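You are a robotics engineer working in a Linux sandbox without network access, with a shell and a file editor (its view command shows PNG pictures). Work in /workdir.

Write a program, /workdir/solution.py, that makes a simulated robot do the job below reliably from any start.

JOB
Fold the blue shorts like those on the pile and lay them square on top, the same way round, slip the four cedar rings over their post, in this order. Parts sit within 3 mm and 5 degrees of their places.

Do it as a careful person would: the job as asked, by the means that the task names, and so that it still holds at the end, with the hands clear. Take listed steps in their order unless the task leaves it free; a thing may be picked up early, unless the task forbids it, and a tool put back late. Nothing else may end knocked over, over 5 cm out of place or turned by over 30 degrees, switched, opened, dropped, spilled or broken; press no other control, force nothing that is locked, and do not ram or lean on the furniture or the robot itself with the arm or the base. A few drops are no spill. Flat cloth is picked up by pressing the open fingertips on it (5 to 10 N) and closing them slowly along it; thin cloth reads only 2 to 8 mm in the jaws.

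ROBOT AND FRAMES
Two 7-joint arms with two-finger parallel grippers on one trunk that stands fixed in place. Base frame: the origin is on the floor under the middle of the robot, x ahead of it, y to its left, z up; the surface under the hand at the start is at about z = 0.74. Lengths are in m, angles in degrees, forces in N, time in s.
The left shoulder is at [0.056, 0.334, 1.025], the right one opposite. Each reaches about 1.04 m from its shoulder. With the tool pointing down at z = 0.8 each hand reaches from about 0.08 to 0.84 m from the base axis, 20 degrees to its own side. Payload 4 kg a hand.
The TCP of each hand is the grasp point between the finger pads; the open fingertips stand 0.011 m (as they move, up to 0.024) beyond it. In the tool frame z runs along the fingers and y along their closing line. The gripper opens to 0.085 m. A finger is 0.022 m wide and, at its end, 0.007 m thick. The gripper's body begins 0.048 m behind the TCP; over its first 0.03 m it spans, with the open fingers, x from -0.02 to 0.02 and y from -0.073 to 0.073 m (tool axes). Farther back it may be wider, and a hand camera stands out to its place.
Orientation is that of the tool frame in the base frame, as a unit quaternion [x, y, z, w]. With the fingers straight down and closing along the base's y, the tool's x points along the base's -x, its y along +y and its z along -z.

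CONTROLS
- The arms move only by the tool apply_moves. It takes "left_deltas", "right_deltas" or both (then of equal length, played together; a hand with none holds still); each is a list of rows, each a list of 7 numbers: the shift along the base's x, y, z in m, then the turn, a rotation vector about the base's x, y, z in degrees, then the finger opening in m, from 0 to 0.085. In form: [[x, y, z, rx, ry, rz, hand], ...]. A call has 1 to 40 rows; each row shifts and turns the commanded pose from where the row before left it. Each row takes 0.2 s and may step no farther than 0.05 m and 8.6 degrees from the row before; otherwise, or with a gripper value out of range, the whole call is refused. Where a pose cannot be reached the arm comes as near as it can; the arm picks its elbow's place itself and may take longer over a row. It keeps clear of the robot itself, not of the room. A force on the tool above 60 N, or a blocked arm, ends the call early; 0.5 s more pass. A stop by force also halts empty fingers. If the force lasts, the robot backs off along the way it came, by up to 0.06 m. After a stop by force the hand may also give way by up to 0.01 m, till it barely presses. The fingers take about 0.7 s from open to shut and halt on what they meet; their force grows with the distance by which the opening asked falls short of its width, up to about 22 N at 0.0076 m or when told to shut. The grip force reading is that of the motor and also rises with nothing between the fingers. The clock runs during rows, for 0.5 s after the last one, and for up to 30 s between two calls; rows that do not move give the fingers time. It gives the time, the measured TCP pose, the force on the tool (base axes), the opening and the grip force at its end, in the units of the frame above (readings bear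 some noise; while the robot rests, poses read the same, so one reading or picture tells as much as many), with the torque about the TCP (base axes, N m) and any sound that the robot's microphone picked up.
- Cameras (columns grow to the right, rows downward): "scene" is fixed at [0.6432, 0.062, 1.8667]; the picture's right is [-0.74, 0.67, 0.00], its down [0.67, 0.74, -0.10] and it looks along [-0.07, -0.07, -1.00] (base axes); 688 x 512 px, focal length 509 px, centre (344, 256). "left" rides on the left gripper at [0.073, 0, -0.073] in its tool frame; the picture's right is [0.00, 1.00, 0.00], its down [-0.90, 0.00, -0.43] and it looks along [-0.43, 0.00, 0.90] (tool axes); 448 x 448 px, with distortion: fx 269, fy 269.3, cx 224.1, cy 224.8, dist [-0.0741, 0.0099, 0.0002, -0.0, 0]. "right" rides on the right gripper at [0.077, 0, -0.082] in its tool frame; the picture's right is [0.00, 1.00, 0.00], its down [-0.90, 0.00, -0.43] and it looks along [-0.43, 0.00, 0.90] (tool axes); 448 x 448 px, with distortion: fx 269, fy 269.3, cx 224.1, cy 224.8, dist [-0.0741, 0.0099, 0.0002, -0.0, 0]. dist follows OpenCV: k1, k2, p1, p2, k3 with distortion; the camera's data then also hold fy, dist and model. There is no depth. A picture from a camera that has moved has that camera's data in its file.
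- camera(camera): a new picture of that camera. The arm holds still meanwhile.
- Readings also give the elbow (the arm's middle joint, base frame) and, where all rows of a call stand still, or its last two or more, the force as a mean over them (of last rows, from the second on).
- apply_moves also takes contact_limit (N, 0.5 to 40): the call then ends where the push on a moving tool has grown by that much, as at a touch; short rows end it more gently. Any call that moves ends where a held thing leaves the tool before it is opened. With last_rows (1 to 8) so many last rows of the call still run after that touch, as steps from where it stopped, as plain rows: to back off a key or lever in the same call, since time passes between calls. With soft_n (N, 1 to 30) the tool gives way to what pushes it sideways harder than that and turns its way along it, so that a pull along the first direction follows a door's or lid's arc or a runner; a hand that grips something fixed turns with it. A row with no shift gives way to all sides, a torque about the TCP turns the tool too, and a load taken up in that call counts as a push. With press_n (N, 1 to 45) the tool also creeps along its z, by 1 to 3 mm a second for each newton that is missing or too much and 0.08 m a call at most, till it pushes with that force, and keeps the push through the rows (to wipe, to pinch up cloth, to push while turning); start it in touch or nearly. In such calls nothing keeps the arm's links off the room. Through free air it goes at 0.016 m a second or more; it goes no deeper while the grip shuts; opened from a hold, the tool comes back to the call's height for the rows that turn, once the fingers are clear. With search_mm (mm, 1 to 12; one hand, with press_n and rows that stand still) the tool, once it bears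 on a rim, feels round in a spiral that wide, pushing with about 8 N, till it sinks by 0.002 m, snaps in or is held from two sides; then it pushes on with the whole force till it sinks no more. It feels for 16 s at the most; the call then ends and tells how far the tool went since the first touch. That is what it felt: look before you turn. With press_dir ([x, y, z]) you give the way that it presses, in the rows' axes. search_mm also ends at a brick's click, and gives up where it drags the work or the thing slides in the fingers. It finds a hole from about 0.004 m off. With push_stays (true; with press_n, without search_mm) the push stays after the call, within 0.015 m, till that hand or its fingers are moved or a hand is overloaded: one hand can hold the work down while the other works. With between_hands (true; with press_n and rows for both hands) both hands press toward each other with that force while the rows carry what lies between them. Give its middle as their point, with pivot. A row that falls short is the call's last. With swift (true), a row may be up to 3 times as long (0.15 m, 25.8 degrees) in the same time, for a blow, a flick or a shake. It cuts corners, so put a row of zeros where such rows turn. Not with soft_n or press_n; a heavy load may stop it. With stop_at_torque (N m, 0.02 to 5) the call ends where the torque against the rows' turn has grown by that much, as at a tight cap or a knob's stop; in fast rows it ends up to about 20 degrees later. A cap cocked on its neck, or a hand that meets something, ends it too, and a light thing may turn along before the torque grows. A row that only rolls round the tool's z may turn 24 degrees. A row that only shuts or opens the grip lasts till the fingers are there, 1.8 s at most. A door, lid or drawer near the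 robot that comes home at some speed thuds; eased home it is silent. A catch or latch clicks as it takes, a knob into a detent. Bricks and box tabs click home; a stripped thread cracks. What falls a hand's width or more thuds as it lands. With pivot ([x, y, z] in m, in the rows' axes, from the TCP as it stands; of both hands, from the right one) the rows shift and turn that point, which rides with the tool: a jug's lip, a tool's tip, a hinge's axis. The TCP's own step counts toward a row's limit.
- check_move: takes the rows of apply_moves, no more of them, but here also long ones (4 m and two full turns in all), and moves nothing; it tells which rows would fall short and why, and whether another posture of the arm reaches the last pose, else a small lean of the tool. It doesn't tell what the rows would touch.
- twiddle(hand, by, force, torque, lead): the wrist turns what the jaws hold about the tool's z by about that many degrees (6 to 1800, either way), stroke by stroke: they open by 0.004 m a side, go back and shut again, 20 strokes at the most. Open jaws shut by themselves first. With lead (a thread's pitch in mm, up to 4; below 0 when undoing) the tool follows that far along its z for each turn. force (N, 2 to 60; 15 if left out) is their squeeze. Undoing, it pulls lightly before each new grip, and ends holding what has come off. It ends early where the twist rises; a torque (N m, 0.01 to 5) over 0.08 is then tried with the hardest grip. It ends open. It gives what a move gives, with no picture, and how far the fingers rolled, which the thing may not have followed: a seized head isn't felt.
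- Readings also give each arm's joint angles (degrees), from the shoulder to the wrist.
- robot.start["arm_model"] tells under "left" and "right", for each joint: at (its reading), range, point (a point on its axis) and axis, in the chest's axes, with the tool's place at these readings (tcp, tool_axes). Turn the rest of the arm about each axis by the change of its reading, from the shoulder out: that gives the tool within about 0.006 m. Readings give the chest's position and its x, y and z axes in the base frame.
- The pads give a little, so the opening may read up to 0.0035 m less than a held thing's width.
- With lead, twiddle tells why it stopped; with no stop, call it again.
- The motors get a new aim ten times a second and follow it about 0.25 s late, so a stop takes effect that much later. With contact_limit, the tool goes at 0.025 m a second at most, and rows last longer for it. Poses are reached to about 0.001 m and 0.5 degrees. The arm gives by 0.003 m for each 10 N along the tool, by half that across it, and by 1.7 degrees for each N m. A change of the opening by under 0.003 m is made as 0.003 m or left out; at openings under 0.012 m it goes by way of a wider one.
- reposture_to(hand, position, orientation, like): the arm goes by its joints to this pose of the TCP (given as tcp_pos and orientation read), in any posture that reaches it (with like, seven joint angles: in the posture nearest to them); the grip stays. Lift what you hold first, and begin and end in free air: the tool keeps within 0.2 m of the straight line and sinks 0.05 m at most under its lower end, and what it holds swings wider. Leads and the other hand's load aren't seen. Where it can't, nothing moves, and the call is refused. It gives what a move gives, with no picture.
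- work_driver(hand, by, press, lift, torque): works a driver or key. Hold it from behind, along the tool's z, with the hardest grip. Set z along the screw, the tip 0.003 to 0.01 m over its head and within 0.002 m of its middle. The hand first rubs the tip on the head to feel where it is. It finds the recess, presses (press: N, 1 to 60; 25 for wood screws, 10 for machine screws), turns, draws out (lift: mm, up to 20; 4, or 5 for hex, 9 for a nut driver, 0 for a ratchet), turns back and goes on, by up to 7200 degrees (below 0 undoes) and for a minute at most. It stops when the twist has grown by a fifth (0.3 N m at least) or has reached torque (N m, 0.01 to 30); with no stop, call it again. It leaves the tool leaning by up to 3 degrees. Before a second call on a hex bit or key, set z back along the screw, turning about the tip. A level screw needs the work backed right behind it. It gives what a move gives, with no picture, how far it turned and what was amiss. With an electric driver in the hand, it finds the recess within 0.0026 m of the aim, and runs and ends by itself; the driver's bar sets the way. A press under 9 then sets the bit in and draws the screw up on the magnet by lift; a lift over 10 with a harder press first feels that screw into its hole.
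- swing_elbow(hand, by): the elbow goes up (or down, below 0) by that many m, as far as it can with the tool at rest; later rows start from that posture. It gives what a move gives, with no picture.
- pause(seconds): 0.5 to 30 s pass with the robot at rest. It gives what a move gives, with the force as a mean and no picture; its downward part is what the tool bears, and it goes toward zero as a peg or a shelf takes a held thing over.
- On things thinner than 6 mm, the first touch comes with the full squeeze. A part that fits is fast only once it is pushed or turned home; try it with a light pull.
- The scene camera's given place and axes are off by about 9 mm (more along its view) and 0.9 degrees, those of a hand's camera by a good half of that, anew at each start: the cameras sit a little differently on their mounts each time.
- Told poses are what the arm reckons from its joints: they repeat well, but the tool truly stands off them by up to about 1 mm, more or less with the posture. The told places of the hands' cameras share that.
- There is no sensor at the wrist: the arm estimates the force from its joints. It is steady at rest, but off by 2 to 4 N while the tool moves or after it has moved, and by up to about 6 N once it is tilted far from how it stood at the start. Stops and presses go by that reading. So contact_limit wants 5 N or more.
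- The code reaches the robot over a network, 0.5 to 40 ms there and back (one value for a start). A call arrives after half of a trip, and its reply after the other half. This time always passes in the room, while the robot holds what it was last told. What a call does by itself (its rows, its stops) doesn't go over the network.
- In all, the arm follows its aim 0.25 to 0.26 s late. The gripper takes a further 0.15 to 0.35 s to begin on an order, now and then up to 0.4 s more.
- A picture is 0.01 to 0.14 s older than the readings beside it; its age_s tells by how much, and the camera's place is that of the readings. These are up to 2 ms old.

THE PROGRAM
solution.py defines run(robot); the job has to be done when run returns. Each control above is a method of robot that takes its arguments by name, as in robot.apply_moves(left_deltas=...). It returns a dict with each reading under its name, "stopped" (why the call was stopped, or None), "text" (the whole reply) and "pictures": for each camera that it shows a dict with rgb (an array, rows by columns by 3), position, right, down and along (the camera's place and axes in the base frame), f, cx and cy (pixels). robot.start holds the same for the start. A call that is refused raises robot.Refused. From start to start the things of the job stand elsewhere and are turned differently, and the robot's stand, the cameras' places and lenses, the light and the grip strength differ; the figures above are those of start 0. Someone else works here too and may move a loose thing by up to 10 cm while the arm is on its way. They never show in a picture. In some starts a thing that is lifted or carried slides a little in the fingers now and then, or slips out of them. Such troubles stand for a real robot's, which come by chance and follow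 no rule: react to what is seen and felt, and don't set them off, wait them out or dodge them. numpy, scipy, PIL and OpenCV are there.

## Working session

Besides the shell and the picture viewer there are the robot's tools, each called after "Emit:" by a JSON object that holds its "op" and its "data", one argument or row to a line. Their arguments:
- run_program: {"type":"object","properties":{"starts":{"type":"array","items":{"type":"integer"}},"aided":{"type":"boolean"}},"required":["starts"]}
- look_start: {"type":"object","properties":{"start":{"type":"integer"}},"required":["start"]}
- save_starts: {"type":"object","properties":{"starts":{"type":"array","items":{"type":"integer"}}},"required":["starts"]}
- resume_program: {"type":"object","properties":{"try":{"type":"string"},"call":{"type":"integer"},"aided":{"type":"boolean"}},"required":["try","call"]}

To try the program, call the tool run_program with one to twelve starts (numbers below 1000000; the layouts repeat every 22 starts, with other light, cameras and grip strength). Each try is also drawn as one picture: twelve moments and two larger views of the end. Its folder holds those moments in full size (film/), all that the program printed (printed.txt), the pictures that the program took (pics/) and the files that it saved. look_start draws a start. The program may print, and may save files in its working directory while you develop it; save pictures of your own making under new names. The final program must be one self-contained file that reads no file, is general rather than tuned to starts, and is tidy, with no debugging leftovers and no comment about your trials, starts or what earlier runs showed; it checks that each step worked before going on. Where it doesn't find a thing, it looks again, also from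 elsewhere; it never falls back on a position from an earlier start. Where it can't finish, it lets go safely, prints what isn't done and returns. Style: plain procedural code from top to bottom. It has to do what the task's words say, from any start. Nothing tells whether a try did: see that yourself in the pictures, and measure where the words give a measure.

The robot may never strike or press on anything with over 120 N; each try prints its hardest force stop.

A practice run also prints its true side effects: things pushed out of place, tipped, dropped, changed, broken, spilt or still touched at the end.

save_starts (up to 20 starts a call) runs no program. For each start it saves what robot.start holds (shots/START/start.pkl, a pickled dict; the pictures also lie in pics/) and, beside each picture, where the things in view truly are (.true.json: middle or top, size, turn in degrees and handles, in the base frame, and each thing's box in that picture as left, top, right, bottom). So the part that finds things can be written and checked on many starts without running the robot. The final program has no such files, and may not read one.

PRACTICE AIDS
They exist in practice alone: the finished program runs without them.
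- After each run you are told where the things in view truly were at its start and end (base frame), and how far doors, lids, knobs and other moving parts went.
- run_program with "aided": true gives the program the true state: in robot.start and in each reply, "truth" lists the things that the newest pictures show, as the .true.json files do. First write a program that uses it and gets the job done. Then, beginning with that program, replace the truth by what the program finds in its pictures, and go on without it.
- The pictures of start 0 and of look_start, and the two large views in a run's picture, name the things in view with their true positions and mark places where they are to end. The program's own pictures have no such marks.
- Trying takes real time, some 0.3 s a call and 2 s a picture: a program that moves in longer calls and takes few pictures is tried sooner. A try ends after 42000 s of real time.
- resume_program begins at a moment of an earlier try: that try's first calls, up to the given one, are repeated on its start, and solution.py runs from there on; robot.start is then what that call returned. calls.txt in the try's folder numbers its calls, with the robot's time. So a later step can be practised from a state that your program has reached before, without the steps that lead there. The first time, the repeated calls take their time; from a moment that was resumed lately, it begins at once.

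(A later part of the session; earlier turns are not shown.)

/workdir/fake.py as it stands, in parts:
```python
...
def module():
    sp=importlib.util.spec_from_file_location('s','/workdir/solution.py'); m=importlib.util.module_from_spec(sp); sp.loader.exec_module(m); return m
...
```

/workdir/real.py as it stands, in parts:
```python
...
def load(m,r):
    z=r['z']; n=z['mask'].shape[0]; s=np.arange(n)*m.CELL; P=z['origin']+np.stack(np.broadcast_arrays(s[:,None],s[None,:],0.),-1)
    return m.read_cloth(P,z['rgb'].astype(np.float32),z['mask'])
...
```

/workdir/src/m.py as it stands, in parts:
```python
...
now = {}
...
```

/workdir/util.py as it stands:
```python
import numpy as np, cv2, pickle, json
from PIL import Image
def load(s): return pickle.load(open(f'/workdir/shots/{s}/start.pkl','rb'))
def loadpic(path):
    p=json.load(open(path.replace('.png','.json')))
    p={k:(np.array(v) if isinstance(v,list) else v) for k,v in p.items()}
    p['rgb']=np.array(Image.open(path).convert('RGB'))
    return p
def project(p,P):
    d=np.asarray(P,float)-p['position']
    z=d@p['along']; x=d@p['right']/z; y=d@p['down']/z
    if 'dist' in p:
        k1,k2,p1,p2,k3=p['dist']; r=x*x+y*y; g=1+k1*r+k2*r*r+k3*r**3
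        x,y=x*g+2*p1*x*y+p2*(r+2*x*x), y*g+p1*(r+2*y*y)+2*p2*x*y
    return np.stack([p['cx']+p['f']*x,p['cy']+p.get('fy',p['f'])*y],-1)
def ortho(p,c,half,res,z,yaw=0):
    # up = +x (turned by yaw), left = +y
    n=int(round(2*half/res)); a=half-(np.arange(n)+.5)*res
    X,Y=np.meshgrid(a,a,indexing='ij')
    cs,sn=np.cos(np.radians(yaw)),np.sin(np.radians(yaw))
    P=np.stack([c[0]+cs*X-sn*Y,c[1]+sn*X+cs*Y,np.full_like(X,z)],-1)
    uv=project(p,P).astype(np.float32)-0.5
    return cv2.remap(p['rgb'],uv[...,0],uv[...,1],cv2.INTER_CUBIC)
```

```bash
cd /workdir && cat src/f.py src/z.py src/d.py src/v1.py
```

```text
# ---------------------------------------------------------------- handling the cloth

WAIST_BITE, FOLD_BITE, FOLD_TILT, HANG_TILT, END_TILT = 0.035, 0.04, 12, 10, 50


def grip_level(hand, point, inward, tilt):
    """The level rotation for a grip at a point, leaning enough to reach it once tilted toward inward."""
    return level(hand, at(point, TABLE + 0.07) - WRIST * np.sin(np.radians(tilt)) * inward, inward)


def grip_way(hand, point, inward, opening, bite=0.0, tilt=0):
    """Waypoints that press the open fingertips on the cloth, and waypoints that close them.

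    Without a bite both fingers close on the point. With one, the point is on the cloth's edge: the inner finger stays
    that far inside while the outer one sweeps along the table and gathers all layers.
    """
    tipping = turn(leftward(inward), -tilt)
    rotation = tipping * grip_level(hand, point, inward, tilt)

    def tcp(width):
        sweep = inward * (bite - width - 0.004) + tipping.apply(inward) * (width / 2 + 0.004) - 0.0015 * UP
        return at(point, TABLE + 0.001) + (sweep if bite else 0) - tip_offset(rotation, width)

    down = [(tcp(opening) + height * UP, rotation, opening, rows) for height, rows in ((0.05, 1), (0.008, 2), (0, 1))]
    return down, [(tcp(width), rotation, width) for width in np.linspace(opening, 0.014, 4)[1:]] + [(None, None, 0.0)]


def hover(hand, p, rotation):
    above = at(p, TABLE + HOVER)
    return travel(hand, above, reaching(hand, above, rotation))


def holds(hand):
    return now["opening"][hand] == 0 and 0.0012 < gap(hand) < 0.032


def let_go(aways):
    """Open, and draw each hand off the cloth along its direction."""
    ways = {}
    for hand, away in aways.items():
        p, rotation = position(hand), orientation(hand)
        off, clear = p + 0.04 * away + 0.018 * UP, at(p + 0.05 * away, max(p[2] + 0.018, TABLE + HOVER))
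        ways[hand] = [(None, None, min(gap(hand) + 0.028, OPEN)), (off, reaching(hand, off, rotation)),
                      (clear, reaching(hand, clear, rotation), OPEN)]
    move(ways)


def grip(ways):
    """Take the cloth with each hand along its waypoints. If any hand misses, all let go."""
    for hand in sorted(HANDS, key=lambda hand: hand == now["looked"], reverse=True):
        hover(hand, *ways[hand][0][0][:2]) if hand in ways else rest(hand)
    if move({hand: ways[hand][0] for hand in ways}) or all(position(hand)[2] < TABLE + 0.06 for hand in ways):
        move({hand: ways[hand][1] for hand in ways})
    if all(holds(hand) for hand in ways):
        return True
    let_go({hand: np.zeros(3) for hand in ways})
    return False


def carry(ways):
    """Play waypoints with cloth in hand. After a stop, go on with the rest, so that the cloth still comes down gently."""
    whole = True
    while not move(ways) and any(holds(hand) for hand in ways):
        reached = np.argmin(sum(np.linalg.norm(np.array([p[0] for p in ways[hand]]) - position(hand), axis=1) for hand in ways))
        ways, whole = {hand: points[reached + 1:] for hand, points in ways.items()}, False
        if not all(ways.values()):
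            break
    return whole and all(holds(hand) for hand in ways)


def within_reach(hand, p, toward):
    """The point, moved toward another until the arm can hold cloth there."""
    for q in np.linspace(p, at(toward, p[2]), 40):
        if 0.36 < span(q, shoulder(hand)) and np.linalg.norm(q - shoulder(hand)) < 1.015 and dot(q - now["table"][0], now["table"][1]) < 0.63:
            break
    return q


def lay(lead, plan, width, lengths):
    """Lift the cloth with both hands till it hangs free, then lower it on a slope so that it comes to lie flat behind them."""
    _, place, forward = plan
    middle, line = (position("left") + position("right")) / 2, position("left") - position("right")
    first, last = (wrap(heading(v) - 90) + 90 for v in (line, SIDE[lead] * leftward(forward)))
    ends = {hand: place + SIDE[hand] * width / 2 * way(last) for hand in HANDS}
    run = max(lengths.values()) + 0.08
    run = min(span(within_reach(hand, ends[hand] - run * forward + lengths[hand] * UP, ends[hand]), ends[hand]) for hand in HANDS)
    stages = [(middle + part * (place - run * forward - middle), first + part * (last - first), width + part2 * (span(line, 0) - width), hang)
              for part, part2, hang in ((0, 1, 0.35), (0.15, 0.5, 0.8), (0.45, 0, 1), (0.75, 0, 1), (1, 0, 1))]
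    stages += [(place - part * run * forward, last, width, hang) for part, hang in ((0.8, 0.83), (0.55, 0.56), (0.28, 0.28), (0, 0))]

    def waypoints(hand, lean):
        yaw = outward(hand, position(hand)) + wrap(yaw_of(orientation(hand)) - outward(hand, position(hand)))
        for centre, angle, apart, hang in stages:
            p = at(centre + SIDE[hand] * apart / 2 * way(angle), TABLE + 0.03 + hang * (lengths[hand] + 0.02))
            p = within_reach(hand, p, shoulder(hand) + 0.7 * way(outward(hand, p)))
            out = outward(hand, p)
            rotation = reaching(hand, p, turn(way(out - 90), lean) * upright(out + np.clip(yaw + angle - first - out, -140, 140)))
            ground = TABLE + 0.006 + PILE_HEIGHT * (on_pile(p, 0.05) > 0)
            yield at(p, max(p[2], ground + hangs_below(rotation, 0.035))), rotation

    def tightness(ways):
        places = {hand: np.array([p for p, _ in ways[hand]]) for hand in HANDS}
        return over(crowding(places, {hand: np.array([r.apply(UP) for _, r in ways[hand]]) for hand in HANDS}), 0.02).sum()

    carry(min(({hand: list(waypoints(hand, lean)) for hand, lean in zip(HANDS, leans)}
               for leans in ((0, 0), (35, 0), (0, 35), (60, 0), (0, 60))), key=tightness))
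    let_go({hand: unit(0.6 * forward + SIDE[hand] * way(last)) for hand in HANDS})
    now["shorts"] = np.array([place - 0.5 * max(lengths.values()) * forward])


def pinch_way(hand, point, closing, opening):
    """A pinch that closes along the given direction if the arm can manage that, else as near to it as it can."""
    easiest = wrap(2 * (outward(hand, point) + 90 - heading(closing))) / 2
    for part in np.linspace(0, 1, 10):
        inward = way(heading(closing) + part * easiest)
        if lean_of(level(hand, at(point, TABLE + 0.05), inward)) < 56 and strain(hand, point, inward) < 0.015:
            break
    return grip_way(hand, point, inward, opening)


def drag(point, goal):
    """Pull the shorts over the table by one corner."""
    hand = nearest(point, goal)
    if grip({hand: pinch_way(hand, point, unit(at(goal - point)), 0.05)}):
        points = [at(p, TABLE + z) for p, z in ((point, 0.08), (goal, 0.07), (goal, 0.045))]
        carry({hand: [(p, reaching(hand, p, upright(yaw_of(orientation(hand))))) for p in points]})
        let_go({hand: unit(at(goal - point))})


def taking_cost(points):
    return 8 * sum(strain(hand, points[hand]) for hand in HANDS) + 4 * crowding({h: at(points[h], TABLE + 0.03) for h in HANDS})


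def fetch(points):
    """If a hand can't reach its point, drag that point nearer with the other hand."""
    hand = max(HANDS, key=lambda hand: strain(hand, points[hand]))
    if strain(hand, points[hand]) < 0.025:
        return False
    spots = on_table(np.arange(0.06, 0.5, 0.02)[:, None], np.arange(-0.4, 0.5, 0.02)).reshape(-1, 3)
    cost = 10 * (over(span(spots, shoulder(hand)), 0.92) + strain(other(hand), spots) + on_pile(spots, 0.08)) + span(spots, points[hand])
    drag(points[hand], spots[cost.argmin()])
    return True


def open_out(view, tries):
    """Hang the shorts from two corners that lie far apart, and lay them down again. Later tries take other corners."""
    found = corners(view)
    found = found if len(found) > 2 else (view["edge"] + 0.024 * inwards(view["edge"]))[::60]
    pairs = [min(({"left": a, "right": b}, {"left": b, "right": a}), key=taking_cost) for k, a in enumerate(found) for b in found[:k]]
    pairs.sort(key=lambda pair: 0.1 * taking_cost(pair) - min(span(*pair.values()), 0.5))
    points = pairs[tries // 2 % 3 % len(pairs)]
    if fetch(points):
        return
    width = np.clip(span(*points.values()), 0.26, 0.42)
    plans = {lead: plan_opening(lead, width) for lead in HANDS}
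    lead = min(HANDS, key=lambda hand: plans[hand][0])
    if grip({hand: pinch_way(hand, points[hand], way(outward(hand, points[hand]) + 90), 0.05) for hand in HANDS}):
        lay(lead, plans[lead], width, dict.fromkeys(HANDS, 0.44))


def spread(view, halves):
    """Hang the shorts from both ends of the waistband and lay them flat, the same face up.

    Where the band's end is tucked under, only the upper layer is taken, a little way in, so that the tuck falls out.
    """
    picks, width = [], -0.02
    for sense, half in zip((1, -1), halves):
        whole = len(half) * CELL > 0.43 * WAIST
        k = max(len(half) - (11 if whole else 21), 14)
        along = unit(half[min(k + 3, len(half) - 1)] - half[max(k - 14, 0)]) if len(half) > 14 else unit(half[-1] - half[0])
        picks.append((half[min(k, len(half) - 1)] + (0.017 if whole else 0.028) * sense * leftward(along), along, 0.04))
        width += k * CELL
    options = []
    for lead in HANDS:
        points = {lead: picks[0][0], other(lead): picks[1][0]}
        plan = plan_spreading(lead, heading(points["left"] - points["right"]))
        options.append((taking_cost(points) + plan[0], lead, points, plan))
    _, lead, points, plan = min(options, key=lambda option: option[0])
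    if not fetch(points) and grip({lead: pinch_way(lead, *picks[0]), other(lead): pinch_way(other(lead), *picks[1])}):
        lay(lead, plan, np.clip(width, 0.2, 0.295), dict.fromkeys(HANDS, 0.44))


def halve(middle, legs):
    """Fold the flat shorts lengthwise: hang them from their middle line and lay them down sideways."""
    down = unit(at((legs[0] + legs[1]) / 2 - middle))
    tips = [corner - 0.022 * down + side * 0.02 * leftward(down) for corner, side in zip(legs, (1, -1))]
    across = unit(at(tips[1] - tips[0]))
    across = across if span(*tips) > 0.04 and abs(across @ down) < 0.45 else -leftward(down)
    lead = min(HANDS, key=lambda hand: halving_cost(hand, middle, tips[0]) + now["halving"][hand][0])
    hand, hems = other(lead), (tips[0] + tips[1]) / 2
    if halving_cost(lead, middle, hems) > 0.5:
        return False
    if span(*tips) > OPEN + 0.004:
        hems = tips[1] - across * OPEN / 2
        press, _ = grip_way(hand, tips[0], across, OPEN, OPEN, 6)
        slid, _ = grip_way(hand, tips[1] - across * OPEN, across, OPEN, OPEN, 6)
        hover(hand, *press[0][:2])
        move({hand: press + [(*slid[-1][:3], 3), slid[0]]})
    opening = np.clip(span(*tips), 0.06, OPEN)
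    if grip({lead: grip_way(lead, middle, down, WAIST_BITE + 0.02, WAIST_BITE, 3), hand: grip_way(hand, hems, across, opening)}):
        lay(lead, now["halving"][lead], span(position("left"), position("right")) - 0.004, {lead: 0.19, hand: 0.25})
    return True


def edge_pose(hand, tip, rotation, inward, tilt):
    """The pose that holds the cloth's edge at tip, with the fingers tilted toward inward."""
    rotation = turn(leftward(inward), -tilt) * rotation
    rotation = reaching(hand, tip - 0.02 * rotation.apply(UP), rotation)
    p = tip - tip_length(0.01) * rotation.apply(UP)
    return at(p, max(p[2], TABLE + 0.002 + hangs_below(rotation, 0.04))), rotation


def fold_across(view, origin, ahead):
    """Turn the waist half over onto the legs, till it reaches past the hems as on the pile."""
    waist = leave(view, origin + 0.1 * ahead - 0.09 * leftward(ahead), -ahead)
    hem = leave(view, origin + 0.3 * ahead - 0.14 * leftward(ahead), ahead)
    run = (hem - waist) @ ahead + 0.07 - 2 * WAIST_BITE
    start = at(waist + WAIST_BITE * ahead, TABLE + 0.008)
    hand = min(HANDS, key=lambda hand: flip_cost(hand, waist, start + run * ahead))
    if not grip({hand: grip_way(hand, waist, ahead, WAIST_BITE + 0.02, WAIST_BITE, 6)}):
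        return
    rotation = grip_level(hand, waist, ahead, 6)
    parts = np.array([0.05, 0.2, 0.35, 0.5, 0.65, 0.8, 0.93, 1])
    heights = 0.45 * run * (1 - abs(2 * parts - 1) ** 1.3) ** (1 / 1.3)
    carry({hand: [edge_pose(hand, start + part * run * ahead + height * UP, rotation, ahead, 6 - 46 * part)
                  for part, height in zip(parts, heights)]})
    let_go({hand: ahead})
    now["shorts"] = np.array([start + 0.75 * run * ahead])


def stack(view, origin, inward):
    """Take the folded shorts by the middle of their cross fold and lay them on the pile from its far edge to its near one."""
    corner, ahead = now["pile"]
    fold = leave(view, origin + 0.1 * inward - 0.132 * leftward(inward), -inward)
    hand = min(HANDS, key=lambda hand: stack_cost(hand, fold, inward))
    if not grip({hand: grip_way(hand, fold, inward, FOLD_BITE + 0.02, FOLD_BITE, FOLD_TILT)}):
        return False
    rotation = grip_level(hand, fold, inward, FOLD_TILT)
    goal = corner + FOLD_BITE * ahead - 0.132 * leftward(ahead) + (PILE_HEIGHT + 0.012) * UP
    roll = wrap(yaw_of(rotation) + heading(ahead) - heading(inward) - outward(hand, goal))
    roll += wrap(outward(hand, goal) - outward(hand, fold)) - wrap(yaw_of(rotation) - outward(hand, fold))
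    hang = FOLDED_LENGTH - FOLD_BITE + 0.015
    lifted, above = at(fold + 0.13 * inward, goal[2] + hang), goal + 0.12 * ahead + hang * UP
    stages = [(at(fold + 0.06 * inward, TABLE + 0.1), 0, FOLD_TILT), (lifted, 0, HANG_TILT)]
    stages += [(lifted + part * (above - lifted), part, HANG_TILT) for part in (0.33, 0.67, 1)]
    stages += [(goal + (hang + 0.02) * ahead + hang * UP, 1, HANG_TILT)]
    stages += [(goal + part * (hang + 0.02) * ahead + height * hang * UP, 1, END_TILT + part * (HANG_TILT - END_TILT))
               for part, height in ((0.8, 0.8), (0.55, 0.5), (0.3, 0.24), (0.12, 0.07), (0, 0))]
    points = []
    for tip, part, tilt in stages:
        turned, along = turn(UP, part * roll) * rotation, turn(UP, part * roll).apply(inward)
        if part == 1:
            tilt += lean_needed(hand, tip, turn(leftward(along), -tilt) * turned, -leftward(along), int(95 - tilt))
        points.append(edge_pose(hand, tip, turned, along, tilt))
    done = carry({hand: points[:6]}) and carry({hand: points[6:]})
    let_go({hand: -ahead})
    return done


def find_shorts(height, thickness):
    """Look at the shorts where they should be, or else search the table."""
    view = look(now["shorts"].mean(0), height, thickness)
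    if view is None:
        places = [p for p in find_blue(scan()) if on_pile(p, 0) == 0]
        view = look(places[0]) if places else None
    if view:
        now["shorts"] = view["edge"]
    return view


def find_pile():
    """Look again where the pile lies."""
    view = look(placed(FOLDED, *now["pile"]).mean(0), 0.42, PILE_HEIGHT - 0.004, pile=True)
    origin, ahead, misfit = fit_shape(view, FOLDED, [heading(now["pile"][1])]) if view else (None, None, 1)
    if misfit < 0.02:
        now["pile"] = origin, ahead


def fold_shorts():
    """Work the shorts from a heap to the pile. Each step is judged by the next look, and a bad one is undone."""
    now["halving"] = {hand: plan_halving(hand) for hand in HANDS}
    now["spreading"] = {hand: plan_spreading(hand) for hand in HANDS}
    folds = tries = 0
    for step in range(STEPS):
        view = find_shorts(*((0.55, 0.005), (0.48, 0.008), (0.42, 0.012))[folds])
        if view is None:
            return False
        if folds == 2:
            find_pile()
            origin, ahead, misfit = fit_shape(view, FOLDED, range(0, 360, 45))
            if misfit < 0.08:
                if stack(view, origin, ahead):
                    return True
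                continue
        if folds >= 1:
            origin, ahead, misfit = fit_shape(view, HALVED, range(0, 360, 45))
            if misfit < 0.07:
                fold_across(view, origin, ahead)
                folds = 2
                continue
        waist = find_waist(view)
        legs = waist and find_legs(view, *waist[:2])
        folds = 0
        if legs and halve(waist[0], legs):
            folds = 1
        elif waist and sum(map(len, waist[2])) * CELL > 0.24:
            spread(view, waist[2])
        else:
            open_out(view, tries)
            tries += 1
    return False


# ---------------------------------------------------------------- the job

def run(robot):
    begin(robot)
    if not survey():
        print("Not done: the shorts, the pile, the post or the rings were not found; nothing was moved.")
    else:
        make_room()
        if not fold_shorts():
            print("Not done: the shorts do not lie folded on the pile.")
        if not return_post():
            print("Not done: the post is not back in its place.")
        if not thread_rings():
            print("Not done: not all four rings are on the post.")
    for hand in HANDS:
        rise(hand)
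    for hand in HANDS:
        rest(hand)


# ---------------------------------------------------------------- dev
import time, os, pickle, traceback
T0 = time.time()
def fmt(x):
    if isinstance(x, (np.ndarray, float, np.floating)): return np.round(np.asarray(x, float), 3).tolist()
    if isinstance(x, (tuple, list)): return [fmt(y) for y in x]
    if isinstance(x, dict): return '<view>' if 'mask' in x else '<pic>' if 'rgb' in x else {k: fmt(v) for k, v in x.items()}
    if isinstance(x, Rotation): return 'R'
    return x
def log(*a):
    with open("log.txt", "a") as f: print(*[fmt(x) for x in a], file=f)
def note(tag, *hands):
    r = now["reading"]
    extra = [l for l in r['text'].split('\n') if l and not l.startswith(('stops so far', 'left_', 'right_', 'chest', 'time_s')) and 'allow a turn' not in l]
    log(f"   {tag} t={r['time_s']} real={time.time()-T0:.0f}", *[f"{h[0]}:{np.round(r[h+'_tcp_pos'],3).tolist()} lean{lean_of(orientation(h)):.0f} F{r[h+'_force']} g{r[h+'_finger_gap']}" for h in hands], extra or '')
_move, _travel = move, travel
def move(ways, **k):
    ok = _move(ways, **k); note('move' if ok else 'MOVE!', *ways); return ok
def travel(hand, p, rotation):
    ok = _travel(hand, p, rotation)
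    if not ok: note('TRAVEL!', hand); log('   wanted', p)
    return ok
def photo(hand):
    r = now["robot"].camera(camera=hand); now["looked"] = hand; now["n"] = now.get("n", 0) + 1
    p = dict(r["pictures"][hand], camera=hand, gap=gap(hand))
    for t in r.get("truth") or []:
        if t["name"] == "blue shorts": now["true"] = t
    pickle.dump(dict(pic=p, truth=r.get("truth"), mount=now["mount"][hand], t=now["reading"]["time_s"]), open(f"s{now['n']:03d}.pkl", "wb"))
    return p
def scene(tag):
    r = now["robot"].camera(camera="scene"); now["n"] = now.get("n", 0) + 1
    pickle.dump(dict(pic=dict(r["pictures"]["scene"], camera="scene"), truth=r.get("truth"), t=now["reading"]["time_s"]), open(f"s{now['n']:03d}_{tag}.pkl", "wb"))
_look = look
def look(*a, **k):
    v = _look(*a, **k); now["v"] = now.get("v", 0) + 1
    log("VIEW", now["v"], "pic", now["n"], v and v["area"], {k: now.get("true", {}).get(k) for k in ("own_corners", "neck", "top_z", "lies_open")})
    if v: np.savez_compressed(f"v{now['v']:02d}.npz", origin=v["points"][0, 0], rgb=np.clip(v["rgb"], 0, 255).astype(np.uint8), mask=v["mask"])
    return v
def traced(name, args=True, result=True):
    f = globals()[name]
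    def g(*a, **k):
        if args: log(">", name, f"real={time.time()-T0:.0f}", *(a if args is True else args(*a)))
        r = f(*a, **k)
        if result: log("<", name, r if result is True else result(r))
        return r
    globals()[name] = g
for n in ("calibrate", "shift", "thread", "lay", "halve", "stack", "fold_across", "open_out", "drag", "make_room", "return_post", "thread_rings"): traced(n)
for n in ("fit_shape", "find_legs", "find_table", "list_things", "plan_halving", "plan_spreading", "grip", "spot", "fold_shorts"): traced(n, False)
traced("find_waist", False, lambda r: r and (r[0], r[1], [len(h) * CELL for h in r[2]]))
traced("spread", lambda *a: (), False)
_survey = survey
def survey():
    ok = _survey(); log("SURVEY", ok, now["mount"], now.get("pile")); pickle.dump({k: now.get(k) for k in ("table", "pile", "mount", "things")}, open("world.pkl", "wb")); return ok
_carry = carry
def carry(ways):
    ok = _carry(ways)
    if len(ways) == 1: scene("carry")
    return ok
START = int(("x_start0" + os.getcwd()).split("start")[-1].split("_")[0].split("/")[0])
_fold_shorts = fold_shorts
def fold_shorts():
    try: return _fold_shorts()
    except Exception: log(traceback.format_exc()); print("EXC"); return False
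_run = run
def run(robot):
    try: _run(robot)
    except Exception: log(traceback.format_exc()); print("EXC")
STEPS = 8
FOLD_BITE, FOLD_TILT, HANG_TILT, END_TILT = [(.04, 12, 10, 50), (.05, 10, 10, 50), (.04, 20, 55, 55), (.03, 15, 0, 45)][{0:0,1:1,2:2,3:3,6:0,8:1,9:2,11:3,14:0,15:1,17:2,20:3}.get(START % 22, 0)]
_stack = stack
def stack(*a):
    ok = _stack(*a)
    c = placed(FOLDED, *now["pile"]).mean(0); look(c, .42, .04, pile=True); glance(nearest(c), c, .3, 60); scene("end")
    return True
```

```bash
cd /workdir && cat sim.py lab.py real.py && cat x4.py && wc -l cloth.py world.py
```

```text
# stand-in world with my own cloth model, driven by the real program
import sys,os,time,pickle,numpy as np,cv2
from scipy.spatial.transform import Rotation as Rot
import cloth as C
from world import World,PILES,TAB
from fake import Fake,module
UP=np.array([0,0,1.])
class Sim(World):
    def __init__(s,st,m,**kw):
        super().__init__(st,m); s.cloth=('none',0,0); s.c=C.Cloth(**kw); s.att={h:{} for h in m.HANDS}; s.awake=0; s.film=[]; s.filming=0; s.simt=0; s.toponly=False; s.quiet=False
        s.c.box(0,s.O+s.A*.36+.64*UP,s.A,(.36,.8,.1)); o,a=s.pile; l=m.leftward(a)
        s.c.box(1,o+a*.13-l*.093+.74*UP,a,(.13,.093,.031),.004); s.c.box(2,o+a*.095-l*.145+.74*UP,a,(.095,.145,.03),.004)
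        s.cur={h:s.state(h) for h in m.HANDS}; s.hist={h:[] for h in m.HANDS}
    def flag(s,kind,v):
        if not s.quiet: s.warn[kind]=round(max(s.warn.get(kind,0),float(v)),3)
    def state(s,h):
        """fingertip frames as 14 numbers"""
        p,R=s.pose(h); g=s.op[h]; M=R.as_matrix(); t=p+M[:,2]*s.m.tip_length(g); return np.r_[t,M.T.ravel(),g]
    def tips(s,q):
        M=q[3:12].reshape(3,3); return [q[:3]+k*(max(q[12],s.wad)/2+.001)*M[1] for k in (1,-1)],M
    wad=.008; inner=True; rim=np.float32([(0,.178),(.04,.186),(.15,.24),(.26,.27),(.46,.285),(.46,.03),(.28,0),(.46,-.03),(.46,-.285),(.26,-.27),(.15,-.24),(.04,-.186),(0,-.178)])*1e3
    def advance(s,goal,T):
        c=s.c; n=int(round(T/.008)); first=dict(s.cur)
        for h in goal: s.hist[h]=s.hist[h][-30:] or [first[h]]*30
        for j in range(n):
            att=[]
            for h in goal:
                H=s.hist[h]; H.append(first[h]+(goal[h]-first[h])*(j+1)/n); a,b=np.mean(H[-26:-1],0),np.mean(H[-25:],0); A=s.att[h]
                if b[12]>a[12]+1e-6 and b[12]>.012 and A and a[12]>s.least[h]+.004: A.clear()
                ta,Ma=s.tips(a); tb,Mb=s.tips(b)
                for f in (0,1):
                    low=tb[f]-Mb[0]*.01*np.clip(4*Mb[0,2],-1,1)
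                    if f not in A and b[12]>.008 and (b[12]<a[12]-1e-6 or abs(b[12]-a[12])<1e-7 and np.linalg.norm((b-a)[:2])>2e-4 and low[2]<s.floor(low)+.003) and low[2]<s.floor(low)+.012:
                        pts=[]
                        for u in ((-.009,0,.009) if abs(Mb[0,2])<.3 else np.array([.01,.003])*-np.sign(Mb[0,2])):
                            hit=c.under(tb[f]+u*Mb[0]); hit=hit[-1:] if s.toponly else hit
                            pts+=[[k,w,Mb@(c.at(k,w)-tb[f]),np.array([u,0,-.001-.0022*i])] for i,(k,w,z) in enumerate(hit)]
                        if pts: A[f]=pts; s.least=getattr(s,'least',{}); s.least[h]=b[12]
                    if f==1 and len(A)==2 and A[0] and A[1] and not getattr(s,'seen',{}).get(h) is A[1]:
                        s.seen={**getattr(s,'seen',{}),h:A[1]}; uv=[np.mean([w@c.uv[c.T[k]] for k,w,_,_ in A[g][-1:]],0) for g in (0,1)]
                        d=[cv2.pointPolygonTest(s.rim,(float(u[0]*1e3),float(u[1]*1e3)),True) for u in uv]
                        if not (min(uv[0][0],uv[1][0])>.3 and uv[0][1]*uv[1][1]<0): A[int(np.argmin(d)) if not s.inner else int(np.argmax([np.linalg.norm(t-c.x.mean(0)) for t in tb]))]=[]
                    if f in A and b[12]>.05 and tb[f][2]>s.floor(low)+.02: del A[f]
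                    for pt in A.get(f,()):
                        o=pt[2]; pt[2]=o+np.clip(pt[3]-o,-.0008,.0008); att.append((pt[0],pt[1],ta[f]+o@Ma,tb[f]+pt[2]@Mb))
                if A: s.least[h]=min(s.least[h],b[12])
            if att: s.awake=60
            if s.awake:
                c.step(att); s.simt+=.008
                if not att: s.awake=s.awake-1 if np.percentile(abs(c.v),98)<.01 or s.awake<30 else s.awake-.15; s.awake=max(s.awake,0)
                if s.filming and int(s.simt/s.filming)>len(s.film): s.film.append(c.x.copy())
        s.cur=dict(goal)
    def floor(s,p):
        o,a=s.pile; return .74+.031*(s.m.depth_in(p,o,a,(0,.26),(-.29,0))>0)
    def check(s):
        World.check(s) if not s.quiet else 0
        g={h:s.state(h) for h in s.m.HANDS}
        if s.jump: s.cur=g; s.hist={h:[] for h in g}
        else: s.advance(g,.2+(5*max(abs(g[h][12]-s.cur[h][12]) for h in g) if max(np.linalg.norm(g[h][:3]-s.cur[h][:3]) for h in g)<.012 else 0))
    jump=False
    def apply_moves(s,**k):
        World.apply_moves(s,**k); s.advance(s.cur,.5)
        for h in s.m.HANDS:
            if h in s.held and s.held[h][0] is None: s.r[h+'_finger_gap']=.006 if s.att[h] else 0.
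        return s.r
    def reposture_to(s,**k):
        s.jump=True; r=World.reposture_to(s,**k); s.jump=False; s.advance(s.cur,1.5); return r
    def camera(s,camera):
        r=World.camera(s,camera); pic=r['pictures'][camera]; m=s.m
        if camera!='scene':
            eye,ax=m.mounted(dict(pic,camera=camera),s.mount[camera]); K=np.array([[pic['f'],0,pic['cx']],[0,pic['fy'],pic['cy']],[0,0,1]]); q=(s.c.x-eye)@ax.T
            if q[:,2].min()>.05 and (abs(q[:,:2]/q[:,2:]).max(1)).min()<.95:
                def proj(P):
                    q=(P-eye)@ax.T; xy=np.clip(q[:,:2]/q[:,2:],-1.5,1.5); r=(xy*xy).sum(1,keepdims=True); return xy*(1+pic['dist'][0]*r+pic['dist'][1]*r*r)*K[[0,1],[0,1]]+K[:2,2]-.5
                pic['rgb']=cv2.GaussianBlur(s.c.draw(pic['rgb'],proj,eye),(0,0),.5)
        return r
    def mark(s,u,v):
        d=np.linalg.norm(s.c.uv-[u,v],axis=1); return s.c.x[d<d.min()+1e-6].mean(0).astype(float)
    def shot(s,label='',size=200,half=.33,c=None,pile=False,x=None):
        x=s.c.x.astype(float) if x is None else x; c=(x.min(0)+x.max(0))/2 if c is None else c; im=s.c.top(c,half,size,x)
        if pile: cv2.polylines(im,[np.round(size/2-size/2/half*(s.m.placed(s.m.FOLDED,*s.pile)[:,1::-1]-c[1::-1])).astype(np.int32)],True,(255,0,0),1)
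        im=np.ascontiguousarray(im[...,::-1]); cv2.putText(im,label,(2,11),0,.38,(0,0,200),1,cv2.LINE_AA); return im
    def side(s,look,size=200,half=.33,x=None):
        x=s.c.x.astype(float) if x is None else x; c=(x.min(0)+x.max(0))/2; look=np.asarray(look,float); look/=np.linalg.norm(look); r=np.cross(look,UP); r/=np.linalg.norm(r); d=np.cross(look,r)
        im=np.zeros((size,size,3),np.uint8)+np.uint8(235); return np.ascontiguousarray(s.c.draw(im,lambda p:size/2+size/2/half*np.c_[(p-c)@r,(p-c)@d],c-50*look,x)[...,::-1])
def setup(st,**kw):
    """program module and world, as after the survey and with rings and post out of the way"""
    m=module(); w=Sim(st,m,**kw); m.log=lambda *a:0; m.begin(w); m.now.update(table=(m.at(w.O,.74),w.A),pile=(m.at(w.pile[0],.74),w.pile[1]),things=[],looked='left',mount=dict(w.mount)); w.rings=[]; w.post=np.array([9,9,0.]); w.c.flat((9,9),(1,0,0))
    for h in m.HANDS: m.rest(h)
    return m,w
def grid(ims,n): ims=ims+[ims[0]*0]*(-len(ims)%n); cv2.imwrite('/workdir/v/a.png',np.vstack([np.hstack(ims[k:k+n]) for k in range(0,len(ims),n)]))
from sim import *
from multiprocessing import Pool
KINDS=[dict(bend=.02,mu=.5,squash=1),dict(bend=.022,mu=.3,squash=.3),dict(bend=.026,mu=.6,squash=.5),dict(bend=.03,mu=.35,squash=1)]
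_M={}
def lab(kind,st=6):
    m,w=setup(st,**KINDS[kind]); w.quiet=True; w.c.box(0,(0,0,.64),(1,0,0),(3,3,.1)); return m,w
def put(w,x,o,a):
    """place a stored state (canonical frame: x ahead) """
    l=np.cross(UP,a); w.c.x[:]=o*[1,1,0]+x[:,:1]*a+x[:,1:2]*l+x[:,2:]*UP; w.c.v[:]=0
def get(w,o,a):
    x=w.c.x.astype(float)-o*[1,1,0]; return np.c_[x@a,x@np.cross(UP,a),x[:,2]]
def cached(name,f):
    p=f'/workdir/cache/{name}.pkl'; os.makedirs('/workdir/cache',exist_ok=True)
    if not os.path.exists(p): pickle.dump(f(),open(p,'wb'))
    return pickle.load(open(p,'rb'))
def view(m,w,half=.45):
    c=w.c.x.mean(0).astype(float); P=m.grid(m.at(c,.745),half,m.CELL); mask=np.zeros(P.shape[:2],np.uint8); q=np.round((w.c.x[:,:2]-P[0,0,:2])/m.CELL*8).astype(np.int32)[:,::-1]
    for t in w.c.T: cv2.fillConvexPoly(mask,q[t],1,8,3)
    return m.read_cloth(P,np.zeros(P.shape,np.float32),mask)
def strip(kind):
    def f():
        m,w=lab(kind); D=m.unit(np.array([.392,.92,0])); N=np.array([.56,-.126,.745]); w.c.flat(N,D); w.c.settle(); m.now['halving']={h:m.plan_halving(h) for h in m.HANDS}
        m.halve(N,[w.mark(.46,.03),w.mark(.46,-.03)]); o,a,_=m.fit_shape(view(m,w),m.HALVED,[m.heading(w.mark(.28,0)-w.mark(0,0))]); return get(w,o,a)
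    return cached(f'strip{kind}',f)
def judge(m,w,o=None,a=None):
    v=view(m,w,.35)
    if o is None: o,a,_=m.fit_shape(v,m.FOLDED,[m.heading(w.mark(0,0)-w.mark(.24,0))])
    T=m.placed(m.evenly(m.FOLDED,.004),o,a); short=m.sample(v,'distance',T).max(); x=get(w,o,a); poly=np.float32(m.FOLDED*[1e3,-1e3])
    out=max(-cv2.pointPolygonTest(poly,(float(p[0]),float(p[1])),True) for p in x[:,:2]*1e3)/1e3
    e=np.array([-x[:,0].min(),x[:,0].max()-.26,x[:,1].max(),-x[:,1].min()-.294]); return dict(short=short,out=out,edges=e,top=x[:,2].max(),rough=np.percentile(x[:,2],90))
def txt(j): return f"s{j['short']*100:.1f} o{j['out']*100:.1f} z{j['top']*100-74:.1f} "+','.join(f'{e*100:.0f}' for e in j['edges'])
def pmap(f,jobs):
    with Pool(2) as p: return p.map(f,jobs,1)
def packet(kind):
    def f():
        x=strip(kind); m,w=lab(kind); o,a=np.array([.35,.22,.74]),np.array([1.,0,0]); put(w,x,o,a); m.fold_across(view(m,w),o,a); o,a,_=m.fit_shape(view(m,w),m.FOLDED,[0]); return get(w,o,a)
    return cached(f'packet{kind}',f)
def setpile(w,o,a):
    l=np.cross(UP,a); w.pile=(o*[1,1,0],a); w.m.now['pile']=(o,a); w.c.box(1,w.pile[0]+a*.13-l*.093+.74*UP,a,(.13,.093,.031),.004); w.c.box(2,w.pile[0]+a*.095-l*.145+.74*UP,a,(.095,.145,.03),.004)
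import glob,re,numpy as np,cv2,pickle
def views(pattern='runs/018_*'):
    out=[]
    for d in sorted(glob.glob('/workdir/'+pattern)):
        for l in open(d+'/log.txt'):
            g=re.match(r'VIEW (\d+) pic (\d+) ([\d.]+) (\{.*\})',l)
            if g and glob.glob(f'{d}/v{int(g[1]):02d}.npz'):
                z=np.load(f'{d}/v{int(g[1]):02d}.npz')
                if z['origin'][2]<.76: out.append(dict(name=d.split('start')[-1]+'.'+g[1],d=d,k=int(g[1]),pic=int(g[2]),truth=eval(g[4]),z=z))
    return out
def load(m,r):
    z=r['z']; n=z['mask'].shape[0]; s=np.arange(n)*m.CELL; P=z['origin']+np.stack(np.broadcast_arrays(s[:,None],s[None,:],0.),-1)
    return m.read_cloth(P,z['rgb'].astype(np.float32),z['mask'])
def crop(im,mask,n=160):
    c=np.argwhere(mask>0); c=(c.min(0)+c.max(0))/2; return np.ascontiguousarray(cv2.getRectSubPix(im,(2*n,2*n),(c[1],c[0]))[::-1,::-1])
from lab import *
def job(A):
    kind,V=A; x=packet(kind); m,w=lab(kind); PO,PA=np.array([.6,-.2,.74]),np.array([1.,0,0]); setpile(w,PO,PA); B=V.get('B',.04); mid=V.get('mid',.132); G=PO+B*PA-mid*m.leftward(PA)
    if V['t']=='hang': o,a=np.array([.6,.2,.74]),PA
    else: a=m.way(90); o=G+PA*.16+a*.25-mid*np.array([1,0,0])
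    put(w,x,o,a); v=view(m,w); f=m.leave(v,o+.1*a-mid*m.leftward(a),-a); h='right'; R=m.upright(m.heading(a)-90); m.grip_level=lambda *k:R; m.reaching=lambda h,p,r:r
    m.grip({h:m.grip_way(h,f,a,B+.02,B,10)}); p0=m.position(h); tip=lambda p,z:m.at(p,z+.024); R0=m.orientation(h); ims=[]
    if V['t']=='hang':
        L=.26-B+.015; z0=.772+.012
        m.move({h:[(tip(p0+.03*a,.84),),(tip(p0+.1*a,z0+L),),(tip(G+.12*PA,z0+L),),(tip(G+V['far']*PA,z0+L),)]}); ims.append(w.side(PA,half=.22,size=160))
        m.move({h:[(tip(G+V['far']*PA*s,z0+L*z),) for s,z in V['path']]},step=V.get('step',.048))
    else:
        z=.772+V['z']; P=G+PA*V['L']; m.move({h:[(tip(p0-.02*a,z),),(tip(P-a*V['L'],z),)]}); ims.append(w.shot('',half=.22,size=160,pile=True))
        m.move({h:[(tip(P-m.way(90-t)*V['L'],z if t<90 else .784),m.turn(UP,-t)*R0) for t in np.linspace(0,90,7)[1:]]})
    m.let_go({h:-PA}); j=judge(m,w,PO,PA); return np.hstack(ims+[w.shot(txt(j),half=.22,pile=True,size=160)])
P0=((.8,.8),(.55,.5),(.3,.24),(.12,.07),(0,0))
Vs=[dict(t='hang',far=.255,path=P0),dict(t='hang',far=.17,path=((.95,.8),(.7,.45),(.35,.15),(0,0))),dict(t='hang',far=.22,path=P0,B=.065),dict(t='hang',far=.32,path=((.8,.6),(.5,.25),(.25,.07),(0,0))),
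    dict(t='drag',z=.025,L=.15),dict(t='drag',z=.07,L=.15)]
pmap(packet,range(4)); grid(pmap(job,[(k,V) for V in Vs for k in range(4)]),4)
  129 cloth.py
  102 world.py
  231 total
```

```bash
cd /workdir && cat fake.py | head -60; grep -n "TAB\b" world.py | head -3 | cut -c1-400; for s in 0 11 15 1; do echo == $s; grep -n "find_table\|list_things\|SURVEY\|calibrate" runs/018_start$s/log.txt | cut -c1-260; done; ls runs/018_start0 | head -30
```

```text
# dry run with a kinematic stand-in, to catch Python errors before a long batch
import sys,os,pickle,json,glob,importlib.util,numpy as np,copy
from scipy.spatial.transform import Rotation as Rot
class Fake:
    class Refused(Exception): pass
    def __init__(s,st,truth=None):
        s.start=pickle.load(open(f'/workdir/shots/{st}/start.pkl','rb')); s.r={k:v for k,v in s.start.items() if k!='pictures'}; s.truth=truth; s.r['pictures']={}; s.r['text']=''
    def apply_moves(s,left_deltas=None,right_deltas=None,swift=False,**kw):
        s.r=dict(s.r)
        if left_deltas and right_deltas: assert len(left_deltas)==len(right_deltas)
        for h,D in (('left',left_deltas),('right',right_deltas)):
            if not D: continue
            assert 1<=len(D)<=40
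            for d in D:
                assert len(d)==7 and np.isfinite(d).all() and 0<=d[6]<=.085,d
                assert np.linalg.norm(d[:3])<=(.15 if swift else .05)+1e-9,d
                assert np.linalg.norm(d[3:6])<=(25.8 if swift else 8.6),d
                s.r[h+'_tcp_pos']=list(np.array(s.r[h+'_tcp_pos'])+d[:3]); s.r[h+'_orientation']=list((Rot.from_rotvec(d[3:6],degrees=True)*Rot.from_quat(s.r[h+'_orientation'])).as_quat()); s.r[h+'_finger_gap']=max(d[6],.008)
            n=len(D)
        s.r['time_s']=round(s.r['time_s']+.5+.2*n,1); return s.r
    def reposture_to(s,hand,position,orientation,like=None):
        s.r=dict(s.r); s.r[hand+'_tcp_pos']=position; s.r[hand+'_orientation']=orientation; s.r['time_s']+=3; return s.r
    def pause(s,seconds): return s.r
    def camera(s,camera): return {**s.r,'pictures':{camera:s.start['pictures'][camera]},'truth':s.truth() if callable(s.truth) else s.truth}
def module():
    sp=importlib.util.spec_from_file_location('s','/workdir/solution.py'); m=importlib.util.module_from_spec(sp); sp.loader.exec_module(m); return m
def truth0(st): return [t for f in sorted(glob.glob(f'/workdir/shots/{st}/pics/*.true.json')) for t in json.load(open(f))['things']]
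if __name__=='__main__':
    for k in map(int,sys.argv[1:]):
        d=f'/tmp/x_start{k}'; os.system(f'rm -rf {d}'); os.makedirs(d); os.chdir(d)
        module().run(Fake(k%22,truth0(k%22)))
6:TAB={0:(0,.43),1:(0,.46),2:(44,.56),3:(-45,.516),4:(0,.416),6:(0,.42),7:(44,.52),8:(0,.42),9:(0,.46),10:(-45,.504),11:(0,.42),13:(45,.568),14:(45,.5),15:(0,.42),16:(0,.42),17:(0,.42),19:(0,.42),20:(-45,.516),21:(0,.42)}
15:        super().__init__(st); s.m=m; T=truth0(st); a,d=TAB[st]; s.A=m.way(a); s.L=m.leftward(s.A); heap=m.at(np.array([t for t in T if t['name']=='blue shorts'][0]['centre']))
== 0
1:< find_table [[0.441, 0.05, 0.74], [1.0, -0.017, -0.0]]
2:< find_table [[0.494, 0.008, 0.74], [0.998, -0.07, -0.0]]
3:< list_things [{'kind': 'post', 'place': [0.662, 0.254, 0.747]}, {'kind': 'ring', 'place': [0.521, -0.426, 0.748]}, {'kind': 'ring', 'place': [0.78, 0.35, 0.748]}, {'kind': 'ring', 'place': [0.578, -0.149, 0.748]}]
4:< list_things [{'kind': 'post', 'place': [0.662, 0.254, 0.747]}, {'kind': 'ring', 'place': [0.521, -0.426, 0.748]}, {'kind': 'ring', 'place': [0.78, 0.35, 0.748]}, {'kind': 'ring', 'place': [0.578, -0.149, 0.748]}]
5:< list_things [{'kind': 'post', 'place': [0.662, 0.254, 0.747]}, {'kind': 'ring', 'place': [0.793, 0.353, 0.748]}, {'kind': 'ring', 'place': [0.521, -0.426, 0.748]}, {'kind': 'ring', 'place': [0.578, -0.149, 0.748]}]
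6:< list_things [{'kind': 'post', 'place': [0.662, 0.254, 0.747]}, {'kind': 'ring', 'place': [0.793, 0.353, 0.748]}, {'kind': 'ring', 'place': [0.522, -0.428, 0.748]}, {'kind': 'ring', 'place': [0.578, -0.149, 0.748]}]
7:SURVEY False {'scene': [0.0, 0.0, 0.0, 0.0, 0.0, 0.0], 'right': [0.0, 0.0, 0.0, 0.0, 0.0, 0.0], 'left': [0.0, 0.0, 0.0, 0.0, 0.0, 0.0]} None
== 11
1:< find_table [[0.498, 0.063, 0.74], [0.998, -0.07, -0.0]]
2:< find_table [[0.577, 0.012, 0.74], [0.999, -0.052, -0.0]]
3:< list_things [{'kind': 'post', 'place': [0.753, 0.378, 0.747]}, {'kind': 'ring', 'place': [0.621, 0.474, 0.748]}]
4:< list_things [{'kind': 'post', 'place': [0.753, 0.378, 0.747]}, {'kind': 'ring', 'place': [0.621, 0.474, 0.748]}]
5:< list_things [{'kind': 'post', 'place': [0.753, 0.378, 0.747]}, {'kind': 'ring', 'place': [0.621, 0.474, 0.748]}]
6:< list_things [{'kind': 'post', 'place': [0.754, 0.377, 0.747]}, {'kind': 'ring', 'place': [0.621, 0.474, 0.748]}]
7:SURVEY False {'scene': [0.0, 0.0, 0.0, 0.0, 0.0, 0.0], 'right': [0.0, 0.0, 0.0, 0.0, 0.0, 0.0], 'left': [0.0, 0.0, 0.0, 0.0, 0.0, 0.0]} None
== 15
1:< find_table [[0.412, 0.437, 0.74], [1.0, 0.017, 0.0]]
2:< find_table [[0.422, -0.099, 0.74], [1.0, 0.017, 0.0]]
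3:< list_things [{'kind': 'post', 'place': [0.708, 0.124, 0.747]}, {'kind': 'ring', 'place': [0.647, 0.224, 0.748]}, {'kind': 'ring', 'place': [0.523, 0.267, 0.748]}, {'kind': 'ring', 'place': [0.495, -0.234, 0.748]}]
4:< list_things [{'kind': 'post', 'place': [0.708, 0.129, 0.747]}, {'kind': 'ring', 'place': [0.647, 0.224, 0.748]}, {'kind': 'ring', 'place': [0.523, 0.267, 0.748]}, {'kind': 'ring', 'place': [0.495, -0.231, 0.748]}, {'kind': 'ring', 'place': [0.479, -0.502, 
5:> calibrate real=136 right [0.479, -0.502, 0.748]
6:< calibrate True
7:> calibrate real=202 left [0.647, 0.224, 0.748]
8:< calibrate True
9:< find_table [[0.54, -0.09, 0.74], [0.999, -0.052, -0.0]]
10:< list_things [{'kind': 'post', 'place': [0.702, 0.127, 0.747]}, {'kind': 'ring', 'place': [0.643, 0.224, 0.748]}]
11:< list_things [{'kind': 'post', 'place': [0.702, 0.127, 0.747]}, {'kind': 'ring', 'place': [0.643, 0.224, 0.748]}]
12:< list_things [{'kind': 'post', 'place': [0.702, 0.127, 0.747]}, {'kind': 'ring', 'place': [0.643, 0.224, 0.748]}]
13:< list_things [{'kind': 'post', 'place': [0.702, 0.127, 0.747]}, {'kind': 'ring', 'place': [0.643, 0.224, 0.748]}]
18:SURVEY True {'scene': [0.0, 0.0, 0.0, 0.0, 0.0, 0.0], 'right': [0.003, 0.001, 0.007, -0.008, 0.01, -0.007], 'left': [0.0, 0.003, 0.016, -0.006, -0.002, -0.001]} [[0.682, -0.31, 0.74], [1.0, 0.011, 0.0]]
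174:< list_things [{'kind': 'post', 'place': [0.701, 0.127, 0.747]}]
== 1
1:< find_table [[0.472, -0.086, 0.74], [1.0, 0.0, 0.0]]
2:< find_table [[0.472, -0.098, 0.74], [1.0, 0.0, 0.0]]
3:< list_things [{'kind': 'post', 'place': [0.56, 0.249, 0.747]}, {'kind': 'ring', 'place': [0.662, 0.215, 0.748]}, {'kind': 'ring', 'place': [0.657, 0.098, 0.748]}, {'kind': 'ring', 'place': [0.575, -0.312, 0.748]}, {'kind': 'ring', 'place': [0.522, -0.666, 0
4:> calibrate real=80 right [0.522, -0.666, 0.748]
5:< calibrate True
6:> calibrate real=140 left [0.662, 0.215, 0.748]
7:< calibrate True
8:< find_table [[0.547, -0.092, 0.74], [0.998, -0.07, -0.0]]
9:< list_things [{'kind': 'ring', 'place': [0.663, 0.212, 0.748]}, {'kind': 'ring', 'place': [0.657, 0.096, 0.748]}, {'kind': 'ring', 'place': [0.582, -0.315, 0.748]}, {'kind': 'ring', 'place': [0.529, -0.669, 0.748]}]
10:< list_things [{'kind': 'ring', 'place': [0.663, 0.212, 0.748]}, {'kind': 'ring', 'place': [0.657, 0.096, 0.748]}, {'kind': 'ring', 'place': [0.582, -0.315, 0.748]}, {'kind': 'ring', 'place': [0.529, -0.669, 0.748]}]
11:< list_things [{'kind': 'ring', 'place': [0.663, 0.212, 0.748]}, {'kind': 'ring', 'place': [0.657, 0.096, 0.748]}, {'kind': 'ring', 'place': [0.582, -0.315, 0.748]}, {'kind': 'ring', 'place': [0.529, -0.669, 0.748]}]
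12:< list_things [{'kind': 'ring', 'place': [0.663, 0.211, 0.748]}, {'kind': 'ring', 'place': [0.657, 0.096, 0.748]}, {'kind': 'ring', 'place': [0.582, -0.315, 0.748]}, {'kind': 'ring', 'place': [0.529, -0.669, 0.748]}]
17:SURVEY True {'scene': [0.0, 0.0, 0.0, 0.0, 0.0, 0.0], 'right': [0.004, -0.005, -0.001, -0.003, 0.001, 0.004], 'left': [0.006, -0.002, 0.004, -0.0, 0.007, -0.002]} [[0.795, -0.343, 0.74], [0.929, -0.371, -0.0]]
calls.txt
film
film.png
log.txt
pics
printed.txt
s001.pkl
s002.pkl
s003.pkl
s004.pkl
s005.pkl
s006.pkl
s007.pkl
s008.pkl
s009.pkl
s010.pkl
s011.pkl
s012.pkl
s013.pkl
s014.pkl
s015.pkl
s016.pkl
solution.py
world.pkl
```

```bash
cd /workdir && cat > t1.py <<'E'
from fake import *
import cv2
m=module()
rows=[]
for s in (0,11,15):
    st=pickle.load(open(f'shots/{s}/start.pkl','rb')); m.now['mount']={c:np.zeros(6) for c in st['pictures']}
    pics=[dict(p,camera=n,gap=.085) for n,p in st['pictures'].items()]+[pickle.load(open(f'runs/018_start{s}/s00{k}.pkl','rb'))['pic'] for k in (1,2,3,4)]
    rows.append(np.hstack([cv2.resize(np.asarray(p['rgb'],np.uint8)[...,::-1],(200,200)) for p in pics]))
cv2.imwrite('v/a.png',np.vstack(rows))
E
python t1.py
```

```text
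(no output)
```

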